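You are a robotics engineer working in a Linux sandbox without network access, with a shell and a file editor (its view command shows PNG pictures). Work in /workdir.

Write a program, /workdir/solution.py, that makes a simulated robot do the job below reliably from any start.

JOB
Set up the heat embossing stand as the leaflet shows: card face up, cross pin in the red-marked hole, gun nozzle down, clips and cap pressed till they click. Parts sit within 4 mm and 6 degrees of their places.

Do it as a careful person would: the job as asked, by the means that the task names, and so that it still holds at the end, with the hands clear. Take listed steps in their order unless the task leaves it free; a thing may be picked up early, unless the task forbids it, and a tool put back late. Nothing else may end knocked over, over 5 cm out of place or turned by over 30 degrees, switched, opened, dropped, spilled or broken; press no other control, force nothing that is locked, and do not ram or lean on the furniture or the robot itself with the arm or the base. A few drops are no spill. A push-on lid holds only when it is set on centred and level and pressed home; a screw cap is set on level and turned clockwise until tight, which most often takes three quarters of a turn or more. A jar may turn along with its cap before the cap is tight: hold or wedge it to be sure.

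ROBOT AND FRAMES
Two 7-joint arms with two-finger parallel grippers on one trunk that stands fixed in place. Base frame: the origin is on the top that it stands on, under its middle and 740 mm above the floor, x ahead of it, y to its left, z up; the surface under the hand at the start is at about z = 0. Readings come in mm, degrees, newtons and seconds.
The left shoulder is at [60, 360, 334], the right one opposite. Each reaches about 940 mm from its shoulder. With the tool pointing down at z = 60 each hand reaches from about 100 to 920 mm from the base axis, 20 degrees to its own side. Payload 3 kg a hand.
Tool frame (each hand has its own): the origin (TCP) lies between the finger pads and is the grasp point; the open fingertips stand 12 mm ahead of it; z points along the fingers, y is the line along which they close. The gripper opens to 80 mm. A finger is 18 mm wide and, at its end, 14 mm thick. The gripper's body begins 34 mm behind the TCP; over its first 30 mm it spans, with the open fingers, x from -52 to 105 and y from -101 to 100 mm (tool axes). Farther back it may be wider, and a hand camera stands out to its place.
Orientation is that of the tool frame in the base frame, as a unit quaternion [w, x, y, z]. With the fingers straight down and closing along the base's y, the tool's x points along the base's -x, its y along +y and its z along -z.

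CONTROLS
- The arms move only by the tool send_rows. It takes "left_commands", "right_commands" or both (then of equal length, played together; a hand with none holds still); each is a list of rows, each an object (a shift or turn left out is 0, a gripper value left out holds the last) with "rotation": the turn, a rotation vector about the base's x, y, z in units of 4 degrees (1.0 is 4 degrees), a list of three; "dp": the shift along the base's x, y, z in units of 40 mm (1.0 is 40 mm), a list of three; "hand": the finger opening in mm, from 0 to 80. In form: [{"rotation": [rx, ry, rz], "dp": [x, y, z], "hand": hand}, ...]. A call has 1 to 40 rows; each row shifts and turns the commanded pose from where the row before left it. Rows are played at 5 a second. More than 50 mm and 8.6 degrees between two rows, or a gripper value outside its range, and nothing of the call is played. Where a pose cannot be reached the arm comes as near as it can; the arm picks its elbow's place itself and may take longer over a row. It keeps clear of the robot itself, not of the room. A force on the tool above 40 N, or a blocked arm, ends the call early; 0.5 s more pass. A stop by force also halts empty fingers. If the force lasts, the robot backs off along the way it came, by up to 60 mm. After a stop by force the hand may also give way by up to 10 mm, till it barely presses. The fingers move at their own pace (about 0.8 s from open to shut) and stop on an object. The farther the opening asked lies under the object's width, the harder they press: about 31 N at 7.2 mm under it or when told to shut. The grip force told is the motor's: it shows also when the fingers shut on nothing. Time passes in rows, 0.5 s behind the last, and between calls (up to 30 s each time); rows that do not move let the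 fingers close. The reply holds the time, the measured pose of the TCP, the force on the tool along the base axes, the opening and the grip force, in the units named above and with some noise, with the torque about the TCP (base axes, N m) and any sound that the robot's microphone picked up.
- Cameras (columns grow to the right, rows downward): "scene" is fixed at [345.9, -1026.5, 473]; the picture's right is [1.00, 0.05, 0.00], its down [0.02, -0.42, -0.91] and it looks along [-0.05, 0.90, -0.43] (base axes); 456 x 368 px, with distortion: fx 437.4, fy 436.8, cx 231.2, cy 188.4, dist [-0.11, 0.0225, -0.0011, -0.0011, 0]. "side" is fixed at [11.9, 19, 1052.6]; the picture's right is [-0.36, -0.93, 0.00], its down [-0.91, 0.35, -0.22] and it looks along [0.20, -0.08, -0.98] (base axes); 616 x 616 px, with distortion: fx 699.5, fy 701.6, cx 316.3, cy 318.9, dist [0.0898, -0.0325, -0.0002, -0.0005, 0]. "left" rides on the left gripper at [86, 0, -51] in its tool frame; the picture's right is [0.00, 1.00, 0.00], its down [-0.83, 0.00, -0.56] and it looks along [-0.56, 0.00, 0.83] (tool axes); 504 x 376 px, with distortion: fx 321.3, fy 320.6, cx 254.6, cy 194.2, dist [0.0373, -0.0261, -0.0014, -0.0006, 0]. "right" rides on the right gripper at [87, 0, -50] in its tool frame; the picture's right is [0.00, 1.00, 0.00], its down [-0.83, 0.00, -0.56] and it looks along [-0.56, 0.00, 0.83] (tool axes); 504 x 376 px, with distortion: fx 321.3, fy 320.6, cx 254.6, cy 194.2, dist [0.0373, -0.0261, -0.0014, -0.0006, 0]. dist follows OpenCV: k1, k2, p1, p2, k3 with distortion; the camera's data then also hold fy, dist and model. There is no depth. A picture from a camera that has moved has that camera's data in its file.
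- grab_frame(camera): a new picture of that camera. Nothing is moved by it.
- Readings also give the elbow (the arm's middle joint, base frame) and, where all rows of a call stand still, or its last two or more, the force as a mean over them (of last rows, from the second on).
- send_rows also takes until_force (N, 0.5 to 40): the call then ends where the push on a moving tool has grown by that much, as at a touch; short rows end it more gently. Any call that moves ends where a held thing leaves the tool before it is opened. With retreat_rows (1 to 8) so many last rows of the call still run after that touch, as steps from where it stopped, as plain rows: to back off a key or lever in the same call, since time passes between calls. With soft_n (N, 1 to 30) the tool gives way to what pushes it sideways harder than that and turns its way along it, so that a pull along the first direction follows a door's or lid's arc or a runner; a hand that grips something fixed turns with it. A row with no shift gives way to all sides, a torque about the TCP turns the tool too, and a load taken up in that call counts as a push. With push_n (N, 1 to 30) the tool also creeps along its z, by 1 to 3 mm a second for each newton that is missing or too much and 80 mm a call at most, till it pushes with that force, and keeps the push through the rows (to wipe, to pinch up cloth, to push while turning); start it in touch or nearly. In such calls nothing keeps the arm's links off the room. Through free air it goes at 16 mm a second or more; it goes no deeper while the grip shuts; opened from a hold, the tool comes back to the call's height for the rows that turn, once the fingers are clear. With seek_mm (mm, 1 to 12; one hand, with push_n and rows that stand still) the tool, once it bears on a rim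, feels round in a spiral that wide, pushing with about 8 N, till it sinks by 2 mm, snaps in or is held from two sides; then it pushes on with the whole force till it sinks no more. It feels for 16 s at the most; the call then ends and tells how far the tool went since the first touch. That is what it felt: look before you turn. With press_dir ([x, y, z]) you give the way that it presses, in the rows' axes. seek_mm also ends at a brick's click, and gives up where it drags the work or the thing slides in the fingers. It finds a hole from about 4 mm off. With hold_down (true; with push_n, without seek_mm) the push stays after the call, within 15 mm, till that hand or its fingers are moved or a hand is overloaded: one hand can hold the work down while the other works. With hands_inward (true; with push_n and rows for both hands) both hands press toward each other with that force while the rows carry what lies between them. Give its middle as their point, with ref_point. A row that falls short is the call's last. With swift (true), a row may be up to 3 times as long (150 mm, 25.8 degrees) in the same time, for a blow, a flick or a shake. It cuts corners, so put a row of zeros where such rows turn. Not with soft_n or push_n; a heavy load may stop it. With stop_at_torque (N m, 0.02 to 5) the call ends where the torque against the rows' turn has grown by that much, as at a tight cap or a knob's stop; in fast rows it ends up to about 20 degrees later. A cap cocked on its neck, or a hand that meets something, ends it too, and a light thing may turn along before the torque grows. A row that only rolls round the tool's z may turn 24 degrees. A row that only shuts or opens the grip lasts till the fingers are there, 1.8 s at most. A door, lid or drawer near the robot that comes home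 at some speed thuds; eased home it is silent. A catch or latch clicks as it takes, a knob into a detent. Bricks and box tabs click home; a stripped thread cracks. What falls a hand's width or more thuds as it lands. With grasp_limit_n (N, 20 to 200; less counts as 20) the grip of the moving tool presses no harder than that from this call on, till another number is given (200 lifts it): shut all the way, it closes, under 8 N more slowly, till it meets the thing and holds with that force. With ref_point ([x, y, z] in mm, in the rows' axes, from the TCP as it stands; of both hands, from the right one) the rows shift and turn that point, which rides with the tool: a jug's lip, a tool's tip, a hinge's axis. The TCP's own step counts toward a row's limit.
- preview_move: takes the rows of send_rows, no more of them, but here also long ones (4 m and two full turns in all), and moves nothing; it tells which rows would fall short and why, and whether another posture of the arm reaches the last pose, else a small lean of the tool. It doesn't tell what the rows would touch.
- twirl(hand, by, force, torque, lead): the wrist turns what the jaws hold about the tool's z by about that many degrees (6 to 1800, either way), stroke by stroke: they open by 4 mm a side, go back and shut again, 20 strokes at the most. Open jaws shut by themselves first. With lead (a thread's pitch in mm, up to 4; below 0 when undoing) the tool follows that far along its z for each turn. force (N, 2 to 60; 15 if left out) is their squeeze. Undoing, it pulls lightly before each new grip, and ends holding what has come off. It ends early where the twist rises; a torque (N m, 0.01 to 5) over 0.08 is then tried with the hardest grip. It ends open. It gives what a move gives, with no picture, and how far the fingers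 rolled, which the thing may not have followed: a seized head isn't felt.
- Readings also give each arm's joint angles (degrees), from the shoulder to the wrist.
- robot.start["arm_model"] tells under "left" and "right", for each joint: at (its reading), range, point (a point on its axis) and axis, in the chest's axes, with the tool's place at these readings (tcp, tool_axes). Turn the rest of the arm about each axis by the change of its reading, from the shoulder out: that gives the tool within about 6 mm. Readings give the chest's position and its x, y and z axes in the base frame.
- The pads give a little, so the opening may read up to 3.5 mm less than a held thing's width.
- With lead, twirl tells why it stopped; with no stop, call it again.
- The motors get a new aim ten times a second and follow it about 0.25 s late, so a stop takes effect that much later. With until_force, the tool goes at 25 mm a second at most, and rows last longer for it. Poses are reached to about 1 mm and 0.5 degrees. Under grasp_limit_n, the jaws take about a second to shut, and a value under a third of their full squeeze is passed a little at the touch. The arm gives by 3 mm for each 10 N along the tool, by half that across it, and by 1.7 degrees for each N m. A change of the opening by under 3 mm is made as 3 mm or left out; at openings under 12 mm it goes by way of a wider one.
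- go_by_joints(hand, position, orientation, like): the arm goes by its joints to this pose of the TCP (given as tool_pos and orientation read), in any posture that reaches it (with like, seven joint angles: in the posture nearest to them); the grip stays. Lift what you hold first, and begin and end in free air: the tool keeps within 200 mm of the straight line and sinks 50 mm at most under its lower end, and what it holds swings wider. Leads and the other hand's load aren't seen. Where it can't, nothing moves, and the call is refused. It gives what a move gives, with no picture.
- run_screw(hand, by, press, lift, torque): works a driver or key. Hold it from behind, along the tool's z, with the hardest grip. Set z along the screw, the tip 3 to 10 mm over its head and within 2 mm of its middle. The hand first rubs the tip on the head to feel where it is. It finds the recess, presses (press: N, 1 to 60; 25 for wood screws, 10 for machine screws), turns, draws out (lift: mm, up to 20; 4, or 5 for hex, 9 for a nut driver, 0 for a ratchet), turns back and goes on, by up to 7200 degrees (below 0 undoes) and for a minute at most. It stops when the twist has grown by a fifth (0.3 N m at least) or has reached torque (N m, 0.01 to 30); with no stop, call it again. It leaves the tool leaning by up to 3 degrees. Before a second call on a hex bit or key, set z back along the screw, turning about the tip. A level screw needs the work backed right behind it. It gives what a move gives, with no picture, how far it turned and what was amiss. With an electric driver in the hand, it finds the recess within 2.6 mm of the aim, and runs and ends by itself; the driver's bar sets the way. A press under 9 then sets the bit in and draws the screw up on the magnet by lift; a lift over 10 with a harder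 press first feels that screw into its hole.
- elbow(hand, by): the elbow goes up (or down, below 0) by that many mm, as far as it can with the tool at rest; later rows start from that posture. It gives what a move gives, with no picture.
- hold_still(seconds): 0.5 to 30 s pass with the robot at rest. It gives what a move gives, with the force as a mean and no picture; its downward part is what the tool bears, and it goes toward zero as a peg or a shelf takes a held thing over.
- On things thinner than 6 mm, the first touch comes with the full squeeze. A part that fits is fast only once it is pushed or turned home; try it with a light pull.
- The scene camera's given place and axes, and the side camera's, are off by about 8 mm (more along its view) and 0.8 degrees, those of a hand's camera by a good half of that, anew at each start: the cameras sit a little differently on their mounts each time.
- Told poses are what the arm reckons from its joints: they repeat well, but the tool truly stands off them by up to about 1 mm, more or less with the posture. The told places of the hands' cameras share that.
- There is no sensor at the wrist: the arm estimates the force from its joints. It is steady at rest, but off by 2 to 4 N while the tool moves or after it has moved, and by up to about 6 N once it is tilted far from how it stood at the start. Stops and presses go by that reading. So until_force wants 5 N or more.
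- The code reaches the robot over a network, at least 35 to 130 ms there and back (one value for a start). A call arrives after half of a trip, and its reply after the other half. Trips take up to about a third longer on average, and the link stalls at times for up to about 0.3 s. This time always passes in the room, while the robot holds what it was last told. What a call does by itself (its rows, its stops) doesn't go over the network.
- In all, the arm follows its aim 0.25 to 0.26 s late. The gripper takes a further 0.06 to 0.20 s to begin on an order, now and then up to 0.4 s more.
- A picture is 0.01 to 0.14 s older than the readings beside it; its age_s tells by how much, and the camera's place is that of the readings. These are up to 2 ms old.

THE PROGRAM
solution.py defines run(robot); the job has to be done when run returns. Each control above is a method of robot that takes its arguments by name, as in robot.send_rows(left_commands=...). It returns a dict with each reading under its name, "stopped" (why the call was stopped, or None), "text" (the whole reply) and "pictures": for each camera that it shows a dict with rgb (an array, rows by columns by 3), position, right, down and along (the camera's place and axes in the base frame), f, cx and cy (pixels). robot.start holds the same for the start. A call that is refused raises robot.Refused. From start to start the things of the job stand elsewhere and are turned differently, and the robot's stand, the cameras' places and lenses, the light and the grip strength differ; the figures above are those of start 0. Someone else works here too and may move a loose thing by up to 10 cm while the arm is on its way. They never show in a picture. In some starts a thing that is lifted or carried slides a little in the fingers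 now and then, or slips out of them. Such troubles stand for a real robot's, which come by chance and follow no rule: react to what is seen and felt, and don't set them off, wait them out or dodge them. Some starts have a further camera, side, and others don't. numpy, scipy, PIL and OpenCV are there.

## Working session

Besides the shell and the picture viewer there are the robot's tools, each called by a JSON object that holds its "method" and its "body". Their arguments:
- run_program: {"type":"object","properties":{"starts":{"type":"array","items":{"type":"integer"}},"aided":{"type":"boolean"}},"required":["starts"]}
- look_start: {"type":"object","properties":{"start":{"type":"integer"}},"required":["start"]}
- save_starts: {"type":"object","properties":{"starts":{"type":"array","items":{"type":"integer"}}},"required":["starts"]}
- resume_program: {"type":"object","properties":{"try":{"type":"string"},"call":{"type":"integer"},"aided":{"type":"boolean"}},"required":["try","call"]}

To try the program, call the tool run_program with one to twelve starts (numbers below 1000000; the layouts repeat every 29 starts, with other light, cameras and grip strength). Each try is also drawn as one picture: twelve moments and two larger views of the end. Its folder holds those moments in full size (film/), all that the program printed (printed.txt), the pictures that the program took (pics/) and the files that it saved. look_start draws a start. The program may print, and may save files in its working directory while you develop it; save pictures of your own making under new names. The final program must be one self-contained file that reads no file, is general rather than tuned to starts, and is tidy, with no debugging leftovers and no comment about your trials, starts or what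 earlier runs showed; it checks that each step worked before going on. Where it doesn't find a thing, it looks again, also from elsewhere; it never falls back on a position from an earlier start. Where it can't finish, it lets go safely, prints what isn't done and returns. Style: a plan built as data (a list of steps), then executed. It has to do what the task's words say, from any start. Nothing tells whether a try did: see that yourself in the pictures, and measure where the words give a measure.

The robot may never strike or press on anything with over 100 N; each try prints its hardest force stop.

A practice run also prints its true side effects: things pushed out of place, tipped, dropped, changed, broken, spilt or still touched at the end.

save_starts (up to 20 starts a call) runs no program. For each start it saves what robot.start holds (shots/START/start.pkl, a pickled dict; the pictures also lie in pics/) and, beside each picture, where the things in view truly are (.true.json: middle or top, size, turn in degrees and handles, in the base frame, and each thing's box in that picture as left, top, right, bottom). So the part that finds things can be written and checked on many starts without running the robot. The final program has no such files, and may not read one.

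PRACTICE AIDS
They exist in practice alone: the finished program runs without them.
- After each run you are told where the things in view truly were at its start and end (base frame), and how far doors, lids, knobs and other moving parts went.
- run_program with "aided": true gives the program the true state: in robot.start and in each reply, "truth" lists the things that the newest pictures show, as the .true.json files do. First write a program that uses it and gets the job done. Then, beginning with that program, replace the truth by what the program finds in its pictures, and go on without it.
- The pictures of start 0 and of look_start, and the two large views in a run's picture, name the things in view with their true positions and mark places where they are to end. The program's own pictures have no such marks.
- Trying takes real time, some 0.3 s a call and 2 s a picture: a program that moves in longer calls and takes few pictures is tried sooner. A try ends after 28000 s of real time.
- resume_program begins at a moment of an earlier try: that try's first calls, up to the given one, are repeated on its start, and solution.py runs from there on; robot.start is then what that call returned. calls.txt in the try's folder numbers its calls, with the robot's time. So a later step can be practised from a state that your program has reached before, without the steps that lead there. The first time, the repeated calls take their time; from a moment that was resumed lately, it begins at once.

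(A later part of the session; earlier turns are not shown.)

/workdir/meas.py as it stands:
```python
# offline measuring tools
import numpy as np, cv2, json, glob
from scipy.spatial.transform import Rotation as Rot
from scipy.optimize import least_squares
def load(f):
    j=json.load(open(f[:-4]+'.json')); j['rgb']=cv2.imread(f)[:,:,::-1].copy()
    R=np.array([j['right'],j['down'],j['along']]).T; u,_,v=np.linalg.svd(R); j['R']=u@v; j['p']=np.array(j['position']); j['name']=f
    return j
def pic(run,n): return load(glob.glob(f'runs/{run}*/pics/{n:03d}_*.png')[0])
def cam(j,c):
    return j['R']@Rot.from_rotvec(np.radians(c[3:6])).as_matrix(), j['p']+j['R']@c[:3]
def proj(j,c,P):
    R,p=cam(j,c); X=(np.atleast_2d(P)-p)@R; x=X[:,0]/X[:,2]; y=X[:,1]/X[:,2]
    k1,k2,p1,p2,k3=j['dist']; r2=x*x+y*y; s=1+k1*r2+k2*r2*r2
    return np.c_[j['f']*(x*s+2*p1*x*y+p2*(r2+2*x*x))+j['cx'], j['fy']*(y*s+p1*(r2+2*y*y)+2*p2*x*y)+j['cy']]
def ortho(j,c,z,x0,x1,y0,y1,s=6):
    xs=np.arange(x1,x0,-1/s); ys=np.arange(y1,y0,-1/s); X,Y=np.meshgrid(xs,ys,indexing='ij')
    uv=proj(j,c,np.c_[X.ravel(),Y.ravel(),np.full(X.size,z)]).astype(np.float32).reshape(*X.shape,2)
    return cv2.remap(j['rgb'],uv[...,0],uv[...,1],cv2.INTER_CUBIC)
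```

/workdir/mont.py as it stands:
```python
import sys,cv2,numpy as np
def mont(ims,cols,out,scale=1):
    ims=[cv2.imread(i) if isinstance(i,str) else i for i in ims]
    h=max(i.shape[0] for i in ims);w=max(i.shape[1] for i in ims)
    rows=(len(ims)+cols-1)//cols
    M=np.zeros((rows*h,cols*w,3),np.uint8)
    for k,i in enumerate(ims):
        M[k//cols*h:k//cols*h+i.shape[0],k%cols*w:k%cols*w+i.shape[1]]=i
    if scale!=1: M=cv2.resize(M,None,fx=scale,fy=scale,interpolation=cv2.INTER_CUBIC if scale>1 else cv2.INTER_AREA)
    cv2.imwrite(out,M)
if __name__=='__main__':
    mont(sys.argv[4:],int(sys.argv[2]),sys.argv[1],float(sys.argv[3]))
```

{"method": "run_program", "body": {"starts": [0,1,2,3,4,5,6,7,8,9,10,11], "aided": true}}

```text
start 0: the program ran to its end; ended at 37 s after 27 calls; force stops 1, the hardest at 40 N; side effects: none; picture: runs/009_start0/film.png
truly, at the start (base frame, mm): gold powder pot middle [228.0, -95.0, 28.0], turned -109.0 degrees; copper powder pot middle [193.0, -287.0, 28.0], turned -112.0 degrees; silver powder pot middle [134.0, -129.0, 17.0], turned -92.0 degrees; white tile middle [473.0, 73.0, 13.0], turned 103.0 degrees; powdered card middle [330.0, 105.0, 20.0], turned -90.0 degrees; square column middle [440.0, -15.0, 88.0], turned -90.0 degrees; cross pin middle [356.0, -388.0, 18.0], turned 152.0 degrees; holder arm middle [322.0, -5.0, 25.0], turned -90.0 degrees; cordless heat gun middle [446.0, -460.0, 32.0], turned -180.0 degrees; red clip middle [203.0, 128.0, 18.0], turned 111.0 degrees; red clip middle [183.0, 196.0, 16.0], turned 162.0 degrees; column cap middle [203.0, -10.0, 17.0], turned 178.0 degrees; heat stand leaflet middle [623.0, -226.0, 133.0], turned -89.0 degrees; stand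 base middle [380.0, -200.0, 31.0], turned -90.0 degrees; purple project board middle [335.0, -200.0, 16.0], turned -90.0 degrees
truly, at the end (base frame, mm): gold powder pot middle [228.0, -95.0, 28.0], turned -109.0 degrees; copper powder pot middle [193.0, -287.0, 28.0], turned -112.0 degrees; silver powder pot middle [134.0, -129.0, 17.0], turned -92.0 degrees; white tile middle [473.0, 73.0, 13.0], turned 103.0 degrees; powdered card middle [330.0, 105.0, 20.0], turned -90.0 degrees; square column middle [440.0, -15.0, 88.0], turned -90.0 degrees; cross pin middle [356.0, -388.0, 18.0], turned 152.0 degrees; holder arm middle [322.0, -5.0, 25.0], turned -90.0 degrees; cordless heat gun middle [446.0, -460.0, 32.0], turned -180.0 degrees; red clip middle [203.0, 128.0, 18.0], turned 111.0 degrees; red clip middle [183.0, 196.0, 16.0], turned 162.0 degrees; column cap middle [203.0, -10.0, 17.0], turned 178.0 degrees; napkin middle [381.0, 361.0, 27.0], its own corners [[279.0, 467.0, 45.0], [317.0, 330.0, 0.0], [472.0, 266.0, 8.0], [531.0, 347.0, 15.0]], 23% lying open; patterned paper pad middle [615.0, 440.0, 5.0], turned -83.0 degrees; stand base middle [380.0, -200.0, 31.0], turned -90.0 degrees
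STOP left stopped in row 16 (left hand): the force on the tool passed its limit 
  off left [350 520 330] [  0.9 -21.1  -1. ] 1.3
  off right [ 464. -400.  323.] [-0.6 -2.1  0.5] 0.3
  off right [ 303. -270.  310.] [ 2.5  2.  -0.1] 0.2

start 1: the program ran to its end; ended at 38 s after 27 calls; force stops 0; side effects: none; picture: runs/009_start1/film.png
truly, at the start (base frame, mm): gold powder pot middle [225.0, -139.0, 28.0], turned -62.0 degrees; copper powder pot middle [235.0, -192.0, 28.0], turned -88.0 degrees; silver powder pot middle [164.0, -110.0, 19.0], turned 80.0 degrees; white tile middle [549.0, 155.0, 13.0], turned 175.0 degrees; powdered card middle [380.0, 205.0, 20.0], turned -90.0 degrees; square column middle [490.0, 85.0, 88.0], turned -90.0 degrees; cross pin middle [406.0, -288.0, 18.0], turned 152.0 degrees; holder arm middle [372.0, 95.0, 25.0], turned -90.0 degrees; cordless heat gun middle [496.0, -360.0, 32.0], turned -180.0 degrees; red clip middle [184.0, 184.0, 9.0], turned 178.0 degrees; red clip middle [306.0, 264.0, 18.0], turned 46.0 degrees; column cap middle [251.0, 53.0, 17.0], turned 21.0 degrees; heat stand leaflet middle [676.0, -145.0, 133.0], turned -89.0 degrees; napkin middle [431.0, 461.0, 27.0], its own corners [[329.0, 567.0, 45.0], [367.0, 430.0, 0.0], [522.0, 366.0, 8.0], [581.0, 447.0, 15.0]], 23% lying open; stand base middle [430.0, -100.0, 31.0], turned -90.0 degrees; purple project board middle [385.0, -100.0, 16.0], turned -90.0 degrees
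truly, at the end (base frame, mm): gold powder pot middle [225.0, -139.0, 28.0], turned -62.0 degrees; copper powder pot middle [235.0, -192.0, 28.0], turned -88.0 degrees; silver powder pot middle [164.0, -110.0, 19.0], turned 80.0 degrees; white tile middle [549.0, 155.0, 13.0], turned 175.0 degrees; powdered card middle [380.0, 205.0, 20.0], turned -90.0 degrees; square column middle [490.0, 85.0, 88.0], turned -90.0 degrees; cross pin middle [406.0, -288.0, 18.0], turned 152.0 degrees; holder arm middle [372.0, 95.0, 25.0], turned -90.0 degrees; cordless heat gun middle [496.0, -360.0, 32.0], turned -180.0 degrees; red clip middle [184.0, 184.0, 9.0], turned 178.0 degrees; red clip middle [306.0, 264.0, 18.0], turned 46.0 degrees; column cap middle [251.0, 53.0, 17.0], turned 21.0 degrees; napkin middle [431.0, 461.0, 27.0], its own corners [[329.0, 567.0, 45.0], [367.0, 430.0, 0.0], [522.0, 366.0, 8.0], [581.0, 447.0, 15.0]], 23% lying open

start 2: the program ran to its end; ended at 35 s after 27 calls; force stops 0; side effects: none; picture: runs/009_start2/film.png
truly, at the start (base frame, mm): gold powder pot middle [302.0, -46.0, 28.0], turned -70.0 degrees; copper powder pot middle [181.0, -44.0, 19.0], turned -38.0 degrees; silver powder pot middle [235.0, -126.0, 28.0], turned 143.0 degrees; white tile middle [513.0, 240.0, 13.0], turned 54.0 degrees; powdered card middle [380.0, 205.0, 20.0], turned -90.0 degrees; square column middle [490.0, 85.0, 88.0], turned -90.0 degrees; cross pin middle [405.0, -288.0, 18.0], turned 152.0 degrees; holder arm middle [372.0, 95.0, 25.0], turned -90.0 degrees; cordless heat gun middle [496.0, -360.0, 32.0], turned -180.0 degrees; red clip middle [208.0, 236.0, 14.0], turned 13.0 degrees; red clip middle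 [293.0, 189.0, 18.0], turned -14.0 degrees; column cap middle [211.0, 15.0, 13.0], turned 1.0 degrees; heat stand leaflet middle [685.0, -142.0, 133.0], turned -90.0 degrees; stand base middle [430.0, -100.0, 31.0], turned -90.0 degrees; purple project board middle [385.0, -100.0, 16.0], turned -90.0 degrees; napkin middle [431.0, 461.0, 27.0], its own corners [[329.0, 567.0, 45.0], [367.0, 430.0, 0.0], [522.0, 365.0, 8.0], [581.0, 446.0, 15.0]], 23% lying open
truly, at the end (base frame, mm): gold powder pot middle [302.0, -46.0, 28.0], turned -70.0 degrees; copper powder pot middle [181.0, -44.0, 19.0], turned -38.0 degrees; silver powder pot middle [235.0, -126.0, 28.0], turned 143.0 degrees; white tile middle [513.0, 240.0, 13.0], turned 54.0 degrees; powdered card middle [380.0, 205.0, 20.0], turned -90.0 degrees; square column middle [490.0, 85.0, 88.0], turned -90.0 degrees; cross pin middle [405.0, -288.0, 18.0], turned 152.0 degrees; holder arm middle [372.0, 95.0, 25.0], turned -90.0 degrees; cordless heat gun middle [496.0, -360.0, 32.0], turned -180.0 degrees; red clip middle [208.0, 236.0, 14.0], turned 13.0 degrees; red clip middle [293.0, 189.0, 18.0], turned -14.0 degrees; column cap middle [211.0, 15.0, 13.0], turned 1.0 degrees; napkin middle [431.0, 461.0, 27.0], its own corners [[329.0, 567.0, 45.0], [367.0, 430.0, 0.0], [522.0, 365.0, 8.0], [581.0, 446.0, 15.0]], 23% lying open
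  off right [ 464. -170.  323.] [-1.  -2.   1.1] 0.4

start 3: the program ran to its end; ended at 36 s after 27 calls; force stops 0; side effects: none; picture: runs/009_start3/film.png
truly, at the start (base frame, mm): gold powder pot middle [234.0, -180.0, 28.0], turned 124.0 degrees; copper powder pot middle [305.0, -176.0, 28.0], turned 116.0 degrees; silver powder pot middle [242.0, -76.0, 28.0], turned 89.0 degrees; white tile middle [453.0, 302.0, 11.0], turned -90.0 degrees; powdered card middle [380.0, 205.0, 20.0], turned -90.0 degrees; square column middle [490.0, 85.0, 88.0], turned -90.0 degrees; cross pin middle [405.0, -288.0, 18.0], turned 152.0 degrees; holder arm middle [372.0, 95.0, 25.0], turned -90.0 degrees; cordless heat gun middle [496.0, -360.0, 32.0], turned -180.0 degrees; red clip middle [244.0, 237.0, 18.0], turned 16.0 degrees; red clip middle [178.0, 119.0, 9.0], turned 7.0 degrees; column cap middle [221.0, 12.0, 17.0], turned -70.0 degrees; napkin middle [431.0, 461.0, 27.0], its own corners [[329.0, 567.0, 45.0], [367.0, 430.0, 0.0], [522.0, 365.0, 8.0], [581.0, 446.0, 15.0]], 23% lying open; heat stand leaflet middle [682.0, -119.0, 133.0], turned -91.0 degrees; patterned paper pad middle [665.0, 540.0, 5.0], turned -83.0 degrees; stand base middle [430.0, -100.0, 31.0], turned -90.0 degrees
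truly, at the end (base frame, mm): gold powder pot middle [234.0, -180.0, 28.0], turned 124.0 degrees; copper powder pot middle [305.0, -176.0, 28.0], turned 116.0 degrees; silver powder pot middle [242.0, -76.0, 28.0], turned 89.0 degrees; white tile middle [453.0, 302.0, 11.0], turned -90.0 degrees; powdered card middle [380.0, 205.0, 20.0], turned -90.0 degrees; square column middle [490.0, 85.0, 88.0], turned -90.0 degrees; cross pin middle [405.0, -288.0, 18.0], turned 152.0 degrees; holder arm middle [372.0, 95.0, 25.0], turned -90.0 degrees; cordless heat gun middle [496.0, -360.0, 32.0], turned -180.0 degrees; red clip middle [244.0, 237.0, 18.0], turned 16.0 degrees; red clip middle [178.0, 119.0, 9.0], turned 7.0 degrees; column cap middle [221.0, 12.0, 17.0], turned -70.0 degrees; napkin middle [431.0, 461.0, 27.0], its own corners [[329.0, 567.0, 45.0], [367.0, 430.0, 0.0], [522.0, 365.0, 8.0], [581.0, 446.0, 15.0]], 23% lying open
  off right [ 464. -400.  323.] [-2.2 -2.  -0.4] 0.2

start 4: the program ran to its end; ended at 37 s after 27 calls; force stops 0; side effects: none; picture: runs/009_start4/film.png
truly, at the start (base frame, mm): gold powder pot middle [175.0, -68.0, 17.0], turned -108.0 degrees; copper powder pot middle [202.0, 36.0, 19.0], turned -154.0 degrees; silver powder pot middle [272.0, -97.0, 28.0], turned 105.0 degrees; white tile middle [472.0, 333.0, 13.0], turned -97.0 degrees; powdered card middle [380.0, 255.0, 20.0], turned -90.0 degrees; square column middle [490.0, 135.0, 88.0], turned -90.0 degrees; cross pin middle [405.0, -238.0, 18.0], turned 152.0 degrees; holder arm middle [372.0, 145.0, 25.0], turned -90.0 degrees; cordless heat gun middle [496.0, -310.0, 32.0], turned -180.0 degrees; red clip middle [239.0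, 286.0, 18.0], turned 10.0 degrees; red clip middle [292.0, 385.0, 9.0], turned -134.0 degrees; column cap middle [238.0, 153.0, 17.0], turned -109.0 degrees; heat stand leaflet middle [674.0, -55.0, 133.0], turned -90.0 degrees; stand base middle [430.0, -50.0, 31.0], turned -90.0 degrees; purple project board middle [385.0, -50.0, 16.0], turned -90.0 degrees; napkin middle [431.0, 511.0, 27.0], its own corners [[329.0, 617.0, 45.0], [367.0, 480.0, 0.0], [522.0, 415.0, 8.0], [581.0, 496.0, 15.0]], 23% lying open
truly, at the end (base frame, mm): gold powder pot middle [175.0, -68.0, 17.0], turned -108.0 degrees; copper powder pot middle [202.0, 36.0, 19.0], turned -154.0 degrees; silver powder pot middle [272.0, -97.0, 28.0], turned 105.0 degrees; white tile middle [472.0, 333.0, 13.0], turned -97.0 degrees; powdered card middle [380.0, 255.0, 20.0], turned -90.0 degrees; square column middle [490.0, 135.0, 88.0], turned -90.0 degrees; cross pin middle [405.0, -238.0, 18.0], turned 152.0 degrees; holder arm middle [372.0, 145.0, 25.0], turned -90.0 degrees; cordless heat gun middle [496.0, -310.0, 32.0], turned -180.0 degrees; red clip middle [239.0, 286.0, 18.0], turned 10.0 degrees; red clip middle [292.0, 385.0, 9.0], turned -134.0 degrees; column cap middle [238.0, 153.0, 17.0], turned -109.0 degrees; napkin middle [431.0, 511.0, 27.0], its own corners [[329.0, 617.0, 45.0], [367.0, 480.0, 0.0], [522.0, 415.0, 8.0], [581.0, 496.0, 15.0]], 23% lying open
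  off left [303. 300. 310.] [-0.8 -2.1  0. ] 0.1

start 5: the program ran to its end; ended at 35 s after 27 calls; force stops 0; side effects: none; picture: runs/009_start5/film.png
truly, at the start (base frame, mm): gold powder pot middle [132.0, -139.0, 17.0], turned 108.0 degrees; copper powder pot middle [145.0, 4.0, 19.0], turned -100.0 degrees; silver powder pot middle [211.0, 30.0, 28.0], turned 63.0 degrees; white tile middle [494.0, 300.0, 13.0], turned 67.0 degrees; powdered card middle [330.0, 255.0, 20.0], turned -90.0 degrees; square column middle [440.0, 135.0, 88.0], turned -90.0 degrees; cross pin middle [356.0, -238.0, 18.0], turned 152.0 degrees; holder arm middle [321.0, 145.0, 25.0], turned -90.0 degrees; cordless heat gun middle [446.0, -310.0, 32.0], turned -180.0 degrees; red clip middle [164.0, 255.0, 16.0], turned -25.0 degrees; red clip middle [239.0, 346.0, 16.0], turned -139.0 degrees; column cap middle [89.0, 135.0, 8.0], turned 145.0 degrees; heat stand leaflet middle [621.0, -129.0, 133.0], turned -92.0 degrees; stand base middle [380.0, -50.0, 31.0], turned -90.0 degrees; napkin middle [380.0, 511.0, 27.0], its own corners [[279.0, 617.0, 45.0], [317.0, 480.0, 0.0], [472.0, 416.0, 8.0], [531.0, 497.0, 15.0]], 23% lying open; purple project board middle [335.0, -50.0, 16.0], turned -90.0 degrees
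truly, at the end (base frame, mm): gold powder pot middle [132.0, -139.0, 17.0], turned 108.0 degrees; copper powder pot middle [145.0, 4.0, 19.0], turned -100.0 degrees; silver powder pot middle [211.0, 30.0, 28.0], turned 63.0 degrees; white tile middle [494.0, 300.0, 13.0], turned 67.0 degrees; powdered card middle [330.0, 255.0, 20.0], turned -90.0 degrees; square column middle [440.0, 135.0, 88.0], turned -90.0 degrees; cross pin middle [356.0, -238.0, 18.0], turned 152.0 degrees; holder arm middle [321.0, 145.0, 25.0], turned -90.0 degrees; cordless heat gun middle [446.0, -310.0, 32.0], turned -180.0 degrees; red clip middle [164.0, 255.0, 16.0], turned -25.0 degrees; red clip middle [239.0, 346.0, 16.0], turned -139.0 degrees; column cap middle [89.0, 135.0, 8.0], turned 145.0 degrees; napkin middle [380.0, 511.0, 27.0], its own corners [[279.0, 617.0, 45.0], [317.0, 480.0, 0.0], [472.0, 416.0, 8.0], [531.0, 497.0, 15.0]], 23% lying open; patterned paper pad middle [615.0, 590.0, 5.0], turned -83.0 degrees; gold ribbon reel middle [646.0, -654.0, 30.0], turned 90.0 degrees
  off left [283. 100. 310.] [ 0.  -2.1 -0.5] 0.2

start 6: the program ran to its end; ended at 37 s after 27 calls; force stops 0; side effects: none; picture: runs/009_start6/film.png
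truly, at the start (base frame, mm): gold powder pot middle [183.0, -25.0, 17.0], turned -88.0 degrees; copper powder pot middle [305.0, -9.0, 28.0], turned 4.0 degrees; silver powder pot middle [237.0, -109.0, 28.0], turned -34.0 degrees; white tile middle [545.0, 177.0, 13.0], turned 83.0 degrees; powdered card middle [380.0, 205.0, 20.0], turned -90.0 degrees; square column middle [490.0, 85.0, 88.0], turned -90.0 degrees; cross pin middle [405.0, -288.0, 18.0], turned 152.0 degrees; holder arm middle [372.0, 95.0, 25.0], turned -90.0 degrees; cordless heat gun middle [496.0, -360.0, 32.0], turned -180.0 degrees; red clip middle [175.0, 185.0, 9.0], turned 174.0 degrees; red clip middle [167.0, 269.0, 9.0], turned -29.0 degrees; column cap middle [136.0, 56.0, 8.0], turned 49.0 degrees; heat stand leaflet middle [676.0, -143.0, 133.0], turned -92.0 degrees; stand base middle [430.0, -100.0, 31.0], turned -90.0 degrees; purple project board middle [385.0, -100.0, 16.0], turned -90.0 degrees; napkin middle [431.0, 461.0, 27.0], its own corners [[329.0, 567.0, 45.0], [367.0, 430.0, 0.0], [522.0, 365.0, 8.0], [581.0, 446.0, 15.0]], 23% lying open
truly, at the end (base frame, mm): gold powder pot middle [183.0, -25.0, 17.0], turned -88.0 degrees; copper powder pot middle [305.0, -9.0, 28.0], turned 4.0 degrees; silver powder pot middle [237.0, -109.0, 28.0], turned -34.0 degrees; white tile middle [545.0, 177.0, 13.0], turned 83.0 degrees; powdered card middle [380.0, 205.0, 20.0], turned -90.0 degrees; square column middle [490.0, 85.0, 88.0], turned -90.0 degrees; cross pin middle [405.0, -288.0, 18.0], turned 152.0 degrees; holder arm middle [372.0, 95.0, 25.0], turned -90.0 degrees; cordless heat gun middle [496.0, -360.0, 32.0], turned -180.0 degrees; red clip middle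 [175.0, 185.0, 9.0], turned 174.0 degrees; red clip middle [167.0, 269.0, 9.0], turned -29.0 degrees; column cap middle [136.0, 56.0, 8.0], turned 49.0 degrees; napkin middle [431.0, 461.0, 27.0], its own corners [[329.0, 567.0, 45.0], [367.0, 430.0, 0.0], [522.0, 365.0, 8.0], [581.0, 446.0, 15.0]], 23% lying open

start 7: the program ran to its end; ended at 37 s after 27 calls; force stops 0; side effects: none; picture: runs/009_start7/film.png
truly, at the start (base frame, mm): gold powder pot middle [280.0, -94.0, 28.0], turned -147.0 degrees; copper powder pot middle [197.0, -83.0, 19.0], turned -136.0 degrees; silver powder pot middle [245.0, -240.0, 28.0], turned 90.0 degrees; white tile middle [504.0, 207.0, 13.0], turned -20.0 degrees; powdered card middle [380.0, 155.0, 20.0], turned -90.0 degrees; square column middle [490.0, 35.0, 88.0], turned -90.0 degrees; cross pin middle [405.0, -338.0, 18.0], turned 152.0 degrees; holder arm middle [372.0, 45.0, 25.0], turned -90.0 degrees; cordless heat gun middle [496.0, -410.0, 32.0], turned -180.0 degrees; red clip middle [163.0, 141.0, 9.0], turned -28.0 degrees; red clip middle [237.0, 217.0, 18.0], turned 135.0 degrees; column cap middle [209.0, 31.0, 13.0], turned 145.0 degrees; stand base middle [430.0, -150.0, 31.0], turned -90.0 degrees; heat stand leaflet middle [674.0, -102.0, 133.0], turned -87.0 degrees; purple project board middle [385.0, -150.0, 16.0], turned -90.0 degrees; napkin middle [431.0, 411.0, 27.0], its own corners [[329.0, 517.0, 45.0], [367.0, 380.0, 0.0], [522.0, 315.0, 8.0], [581.0, 396.0, 15.0]], 23% lying open
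truly, at the end (base frame, mm): gold powder pot middle [280.0, -94.0, 28.0], turned -147.0 degrees; copper powder pot middle [197.0, -83.0, 19.0], turned -136.0 degrees; silver powder pot middle [245.0, -240.0, 28.0], turned 90.0 degrees; white tile middle [504.0, 207.0, 13.0], turned -20.0 degrees; powdered card middle [380.0, 155.0, 20.0], turned -90.0 degrees; square column middle [490.0, 35.0, 88.0], turned -90.0 degrees; cross pin middle [405.0, -338.0, 18.0], turned 152.0 degrees; holder arm middle [372.0, 45.0, 25.0], turned -90.0 degrees; cordless heat gun middle [496.0, -410.0, 32.0], turned -180.0 degrees; red clip middle [163.0, 141.0, 9.0], turned -28.0 degrees; red clip middle [237.0, 217.0, 18.0], turned 135.0 degrees; column cap middle [209.0, 31.0, 13.0], turned 145.0 degrees; napkin middle [431.0, 411.0, 27.0], its own corners [[329.0, 517.0, 45.0], [367.0, 380.0, 0.0], [522.0, 315.0, 8.0], [581.0, 396.0, 15.0]], 23% lying open
  off right [283. -70. 310.] [1.9 1.  0. ] 0.2

start 8: the program ran to its end; ended at 35 s after 27 calls; force stops 0; side effects: none; picture: runs/009_start8/film.png
truly, at the start (base frame, mm): gold powder pot middle [174.0, -155.0, 17.0], turned -102.0 degrees; copper powder pot middle [179.0, -57.0, 17.0], turned 78.0 degrees; silver powder pot middle [274.0, -38.0, 28.0], turned 26.0 degrees; white tile middle [542.0, 230.0, 13.0], turned -55.0 degrees; powdered card middle [380.0, 205.0, 20.0], turned -90.0 degrees; square column middle [490.0, 85.0, 88.0], turned -90.0 degrees; cross pin middle [405.0, -288.0, 18.0], turned 152.0 degrees; holder arm middle [372.0, 95.0, 25.0], turned -90.0 degrees; cordless heat gun middle [496.0, -360.0, 32.0], turned -180.0 degrees; red clip middle [231.0, 207.0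, 18.0], turned -170.0 degrees; red clip middle [268.0, 287.0, 18.0], turned 120.0 degrees; column cap middle [168.0, 75.0, 8.0], turned 125.0 degrees; heat stand leaflet middle [668.0, -86.0, 133.0], turned -89.0 degrees; stand base middle [430.0, -100.0, 31.0], turned -90.0 degrees; napkin middle [431.0, 461.0, 27.0], its own corners [[329.0, 567.0, 45.0], [367.0, 430.0, 0.0], [522.0, 365.0, 8.0], [581.0, 446.0, 15.0]], 23% lying open; purple project board middle [385.0, -100.0, 16.0], turned -90.0 degrees
truly, at the end (base frame, mm): gold powder pot middle [174.0, -155.0, 17.0], turned -102.0 degrees; copper powder pot middle [179.0, -57.0, 17.0], turned 78.0 degrees; silver powder pot middle [274.0, -38.0, 28.0], turned 26.0 degrees; white tile middle [542.0, 230.0, 13.0], turned -55.0 degrees; powdered card middle [380.0, 205.0, 20.0], turned -90.0 degrees; square column middle [490.0, 85.0, 88.0], turned -90.0 degrees; cross pin middle [405.0, -288.0, 18.0], turned 152.0 degrees; holder arm middle [372.0, 95.0, 25.0], turned -90.0 degrees; cordless heat gun middle [496.0, -360.0, 32.0], turned -180.0 degrees; red clip middle [231.0, 207.0, 18.0], turned -170.0 degrees; red clip middle [268.0, 287.0, 18.0], turned 120.0 degrees; column cap middle [168.0, 75.0, 8.0], turned 125.0 degrees; napkin middle [431.0, 461.0, 27.0], its own corners [[329.0, 567.0, 45.0], [367.0, 430.0, 0.0], [522.0, 365.0, 8.0], [581.0, 446.0, 15.0]], 23% lying open
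  off left [303. 300. 310.] [ 1.3 -1.7 -0.3] 0.5

start 9: the program ran to its end; ended at 36 s after 27 calls; force stops 1, the hardest at 40 N; side effects: none; picture: runs/009_start9/film.png
truly, at the start (base frame, mm): gold powder pot middle [306.0, -118.0, 28.0], turned -153.0 degrees; copper powder pot middle [228.0, -202.0, 28.0], turned 12.0 degrees; silver powder pot middle [201.0, -264.0, 23.0], turned 148.0 degrees; white tile middle [537.0, 160.0, 13.0], turned 28.0 degrees; powdered card middle [380.0, 105.0, 20.0], turned -90.0 degrees; square column middle [490.0, -15.0, 88.0], turned -90.0 degrees; cross pin middle [406.0, -388.0, 18.0], turned 152.0 degrees; holder arm middle [395.0, -19.0, 25.0], turned 66.0 degrees; cordless heat gun middle [496.0, -460.0, 32.0], turned -180.0 degrees; red clip middle [227.0, 121.0, 18.0], turned -69.0 degrees; red clip middle [299.0, 196.0, 16.0], turned -140.0 degrees; column cap middle [242.0, -81.0, 17.0], turned -69.0 degrees; heat stand leaflet middle [676.0, -253.0, 133.0], turned -89.0 degrees; stand base middle [430.0, -200.0, 31.0], turned -90.0 degrees; purple project board middle [385.0, -200.0, 16.0], turned -90.0 degrees; napkin middle [431.0, 361.0, 27.0], its own corners [[329.0, 467.0, 45.0], [367.0, 330.0, 0.0], [522.0, 266.0, 8.0], [581.0, 347.0, 15.0]], 23% lying open
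truly, at the end (base frame, mm): gold powder pot middle [306.0, -118.0, 28.0], turned -153.0 degrees; copper powder pot middle [228.0, -202.0, 28.0], turned 12.0 degrees; silver powder pot middle [201.0, -264.0, 23.0], turned 148.0 degrees; white tile middle [537.0, 160.0, 13.0], turned 28.0 degrees; powdered card middle [380.0, 105.0, 20.0], turned -90.0 degrees; square column middle [490.0, -15.0, 88.0], turned -90.0 degrees; cross pin middle [406.0, -388.0, 18.0], turned 152.0 degrees; holder arm middle [395.0, -19.0, 25.0], turned 66.0 degrees; cordless heat gun middle [496.0, -460.0, 32.0], turned -180.0 degrees; red clip middle [227.0, 121.0, 18.0], turned -69.0 degrees; red clip middle [299.0, 196.0, 16.0], turned -140.0 degrees; column cap middle [242.0, -81.0, 17.0], turned -69.0 degrees; napkin middle [431.0, 361.0, 27.0], its own corners [[329.0, 467.0, 45.0], [367.0, 330.0, 0.0], [522.0, 266.0, 8.0], [581.0, 347.0, 15.0]], 23% lying open
STOP left stopped in row 16 (left hand): the force on the tool passed its limit 
  off left [350 520 330] [  0.3 -21.3  -1.6] 1.6

start 10: the program ran to its end; ended at 38 s after 27 calls; force stops 0; side effects: none; picture: runs/009_start10/film.png
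truly, at the start (base frame, mm): gold powder pot middle [242.0, -170.0, 28.0], turned -24.0 degrees; copper powder pot middle [177.0, -101.0, 17.0], turned 104.0 degrees; silver powder pot middle [297.0, -147.0, 28.0], turned 94.0 degrees; white tile middle [474.0, 159.0, 13.0], turned 95.0 degrees; powdered card middle [380.0, 205.0, 20.0], turned -90.0 degrees; square column middle [490.0, 85.0, 88.0], turned -90.0 degrees; cross pin middle [405.0, -288.0, 18.0], turned 152.0 degrees; holder arm middle [372.0, 95.0, 25.0], turned -90.0 degrees; cordless heat gun middle [496.0, -360.0, 32.0], turned -180.0 degrees; red clip middle [242.0, 254.0, 18.0], turned -178.0 degrees; red clip middle [309.0, 244.0, 18.0], turned -90.0 degrees; column cap middle [319.0, -24.0, 17.0], turned -126.0 degrees; stand base middle [430.0, -100.0, 31.0], turned -90.0 degrees; heat stand leaflet middle [672.0, -71.0, 133.0], turned -92.0 degrees; purple project board middle [385.0, -100.0, 16.0], turned -90.0 degrees; napkin middle [431.0, 461.0, 27.0], its own corners [[329.0, 567.0, 45.0], [367.0, 430.0, 0.0], [522.0, 365.0, 8.0], [581.0, 446.0, 15.0]], 23% lying open
truly, at the end (base frame, mm): gold powder pot middle [242.0, -170.0, 28.0], turned -24.0 degrees; copper powder pot middle [177.0, -101.0, 17.0], turned 104.0 degrees; silver powder pot middle [297.0, -147.0, 28.0], turned 94.0 degrees; white tile middle [474.0, 159.0, 13.0], turned 95.0 degrees; powdered card middle [380.0, 205.0, 20.0], turned -90.0 degrees; square column middle [490.0, 85.0, 88.0], turned -90.0 degrees; cross pin middle [405.0, -288.0, 18.0], turned 152.0 degrees; holder arm middle [372.0, 95.0, 25.0], turned -90.0 degrees; cordless heat gun middle [496.0, -360.0, 32.0], turned -180.0 degrees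; red clip middle [242.0, 254.0, 18.0], turned -178.0 degrees; red clip middle [309.0, 244.0, 18.0], turned -90.0 degrees; column cap middle [319.0, -24.0, 17.0], turned -126.0 degrees; napkin middle [431.0, 461.0, 27.0], its own corners [[329.0, 567.0, 45.0], [367.0, 430.0, 0.0], [522.0, 365.0, 8.0], [581.0, 446.0, 15.0]], 23% lying open

start 11: the program ran to its end; ended at 36 s after 27 calls; force stops 0; side effects: none; picture: runs/009_start11/film.png
truly, at the start (base frame, mm): gold powder pot middle [202.0, 3.0, 19.0], turned 70.0 degrees; copper powder pot middle [221.0, -166.0, 28.0], turned 21.0 degrees; silver powder pot middle [276.0, -148.0, 28.0], turned 88.0 degrees; white tile middle [458.0, 304.0, 11.0], turned -126.0 degrees; powdered card middle [380.0, 205.0, 20.0], turned -90.0 degrees; square column middle [490.0, 85.0, 88.0], turned -90.0 degrees; cross pin middle [405.0, -288.0, 18.0], turned 152.0 degrees; holder arm middle [372.0, 95.0, 25.0], turned -90.0 degrees; cordless heat gun middle [496.0, -360.0, 32.0], turned -180.0 degrees; red clip middle [257.0, 249.0, 18.0], turned -141.0 degrees; red clip middle [269.0, 120.0, 18.0], turned -105.0 degrees; column cap middle [256.0, 46.0, 17.0], turned -80.0 degrees; heat stand leaflet middle [675.0, -66.0, 133.0], turned -89.0 degrees; napkin middle [431.0, 461.0, 27.0], its own corners [[329.0, 567.0, 45.0], [367.0, 430.0, 0.0], [522.0, 365.0, 8.0], [581.0, 446.0, 15.0]], 23% lying open; stand base middle [430.0, -100.0, 31.0], turned -90.0 degrees; purple project board middle [385.0, -100.0, 16.0], turned -90.0 degrees
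truly, at the end (base frame, mm): gold powder pot middle [202.0, 3.0, 19.0], turned 70.0 degrees; copper powder pot middle [221.0, -166.0, 28.0], turned 21.0 degrees; silver powder pot middle [276.0, -148.0, 28.0], turned 88.0 degrees; white tile middle [458.0, 304.0, 11.0], turned -126.0 degrees; powdered card middle [380.0, 205.0, 20.0], turned -90.0 degrees; square column middle [490.0, 85.0, 88.0], turned -90.0 degrees; cross pin middle [405.0, -288.0, 18.0], turned 152.0 degrees; holder arm middle [372.0, 95.0, 25.0], turned -90.0 degrees; cordless heat gun middle [496.0, -360.0, 32.0], turned -180.0 degrees; red clip middle [257.0, 249.0, 18.0], turned -141.0 degrees; red clip middle [269.0, 120.0, 18.0], turned -105.0 degrees; column cap middle [256.0, 46.0, 17.0], turned -80.0 degrees; napkin middle [431.0, 461.0, 27.0], its own corners [[329.0, 567.0, 45.0], [367.0, 430.0, 0.0], [522.0, 365.0, 8.0], [581.0, 446.0, 15.0]], 23% lying open
```

```bash
ls /workdir/runs
```

```text
002_start1
004_start0
005_start0
006_start1
007_start1
008_start1
009_start0
009_start1
009_start10
009_start11
009_start2
009_start3
009_start4
009_start5
009_start6
009_start7
009_start8
009_start9
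```

```bash
cd /workdir; ls runs/009_start0/film runs/009_start0/pics | tr '\n' ' '; python3 mont.py v/a.png 4 0.9 runs/009_start0/pics/0{0[3-9],[12]?}_*.png
```

```text
runs/009_start0/film: 00_0s.png 01_6s.png 02_6s.png 03_13s.png 04_13s.png 05_21s.png 06_21s.png 07_27s.png 08_27s.png 09_34s.png 10_34s.png 11_37s.png  runs/009_start0/pics: 000_left.json 000_left.png 000_right.json 000_right.png 000_scene.json 000_scene.png 000_side.json 000_side.png 003_left.json 003_left.png 006_left.json 006_left.png 008_left.json 008_left.png 010_left.json 010_left.png 013_left.json 013_left.png 015_left.json 015_left.png 019_right.json 019_right.png 021_right.json 021_right.png 024_right.json 024_right.png 026_right.json 026_right.png 028_right.json 028_right.png 031_right.json 031_right.png 
```

View /workdir/v/a.png

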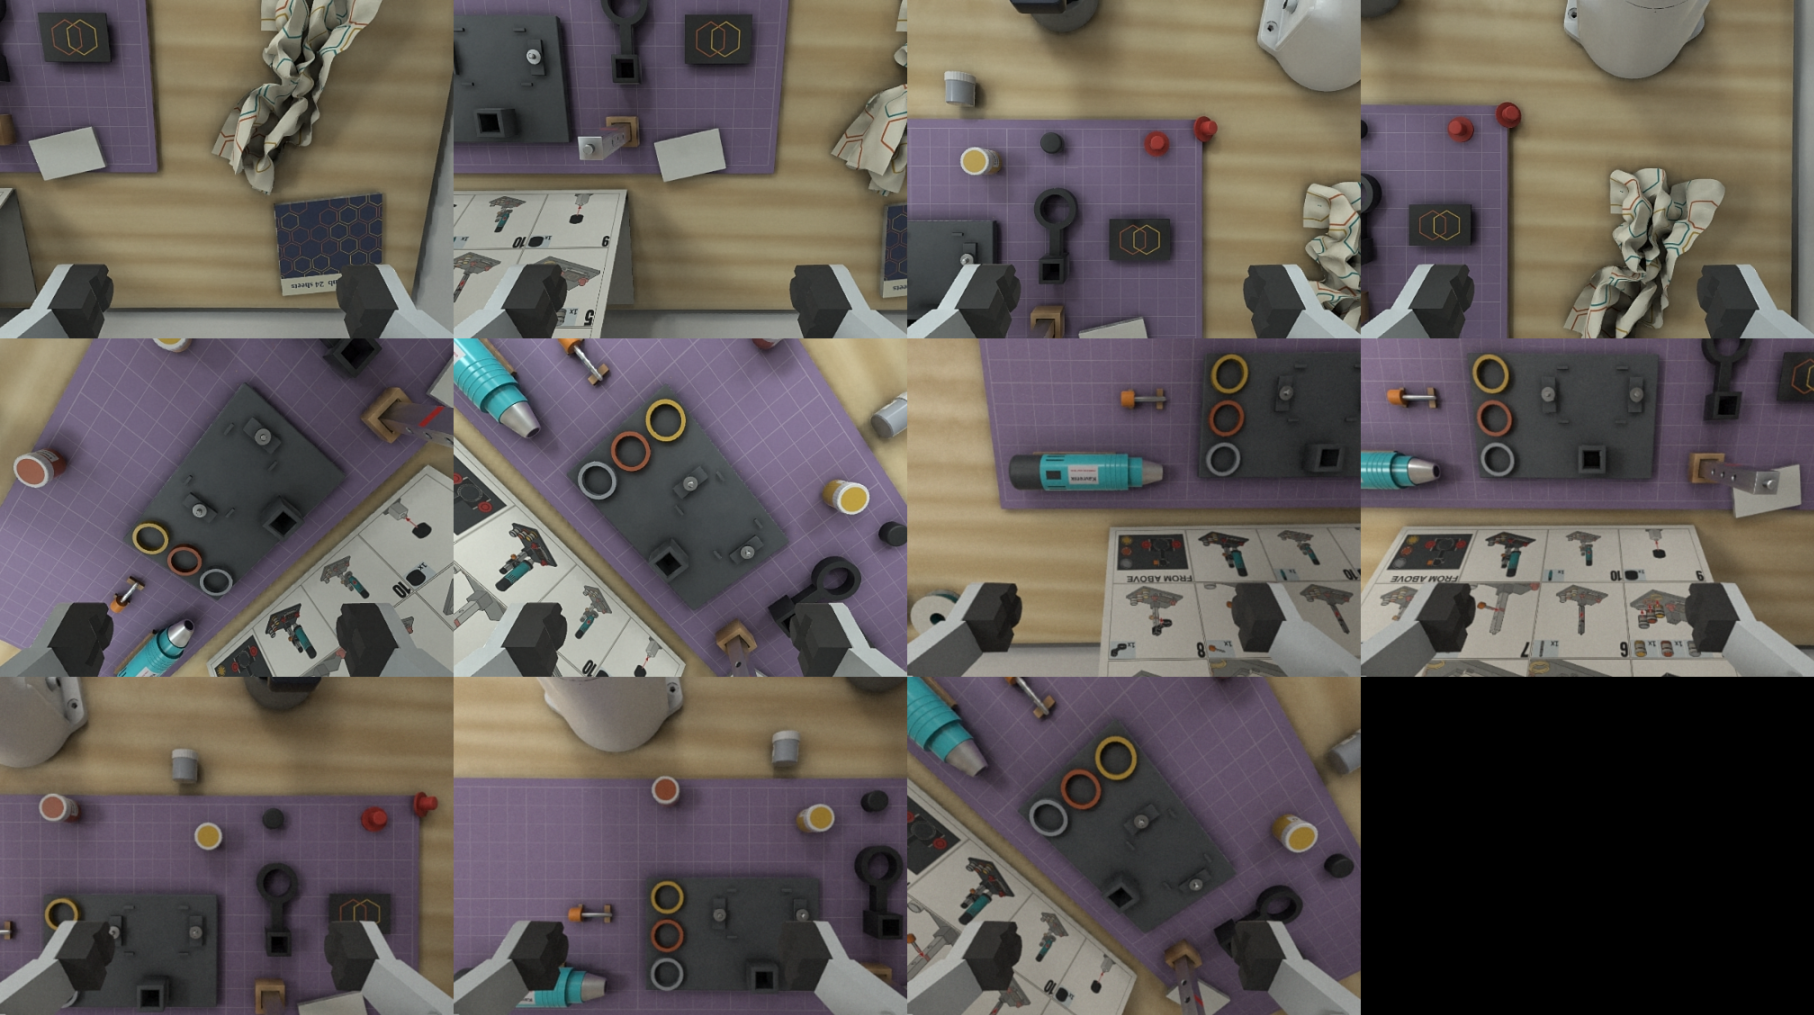

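View /workdir/runs/009_start0/film.png

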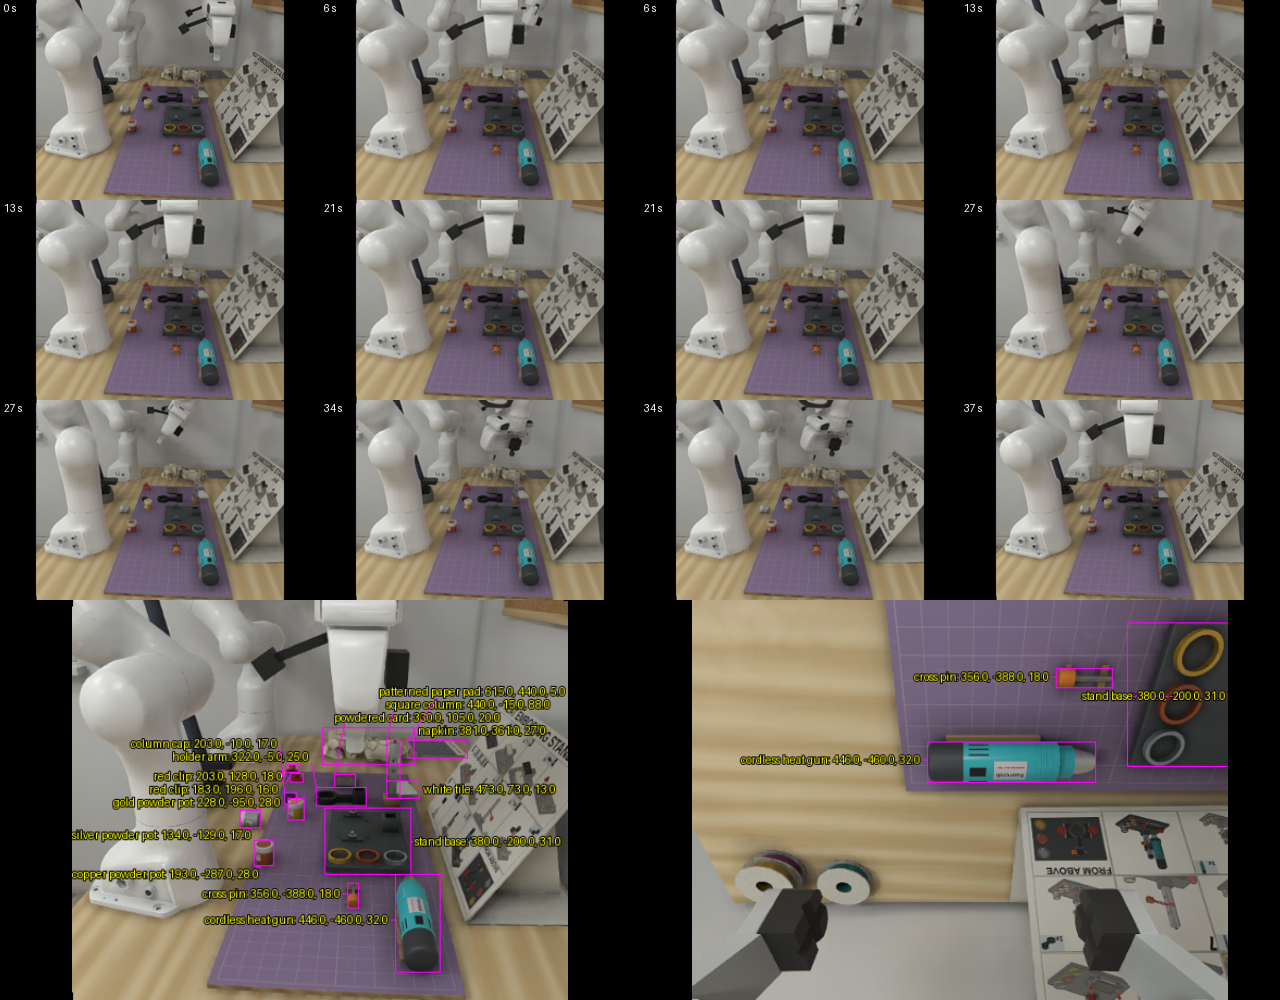

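```bash
cd /workdir; python3 mont.py v/a.png 4 0.9 $(for s in 0 1 2 3 4 5 6 7 8 9 10 11; do ls runs/009_start$s/pics/*_left.png | sed -n 4p; done)
cat > t1.py <<'E'
from meas import *
from mont import mont
out=[]
for s,k in ((0,1),(0,3),(5,3),(0,4)):
    j=load(sorted(glob.glob(f'runs/009_start{s}/pics/*_left.png'))[k]); x0,x1,y0,y1=(350,850,200,700) if k==1 else (-30,270,-130,170) if k==3 else (0,300,200,500)
    S=450/(x1-x0); im=ortho(j,np.zeros(6),0,x0,x1,y0,y1,S)[:,:,::-1].copy()
    for x in range(-50,900,50):
        cv2.line(im,(0,int((x1-x)*S)),(500,int((x1-x)*S)),(0,255,0)); cv2.putText(im,str(x),(0,int((x1-x)*S)),0,.4,(0,0,255))
    for y in range(-150,750,50):
        cv2.line(im,(int((y1-y)*S),0),(int((y1-y)*S),500),(0,255,0)); cv2.putText(im,str(y),(int((y1-y)*S),12),0,.4,(0,0,255))
    out.append(im)
mont(out,4,'v/b.png')
E
python3 t1.py
```

```text
(no output)
```

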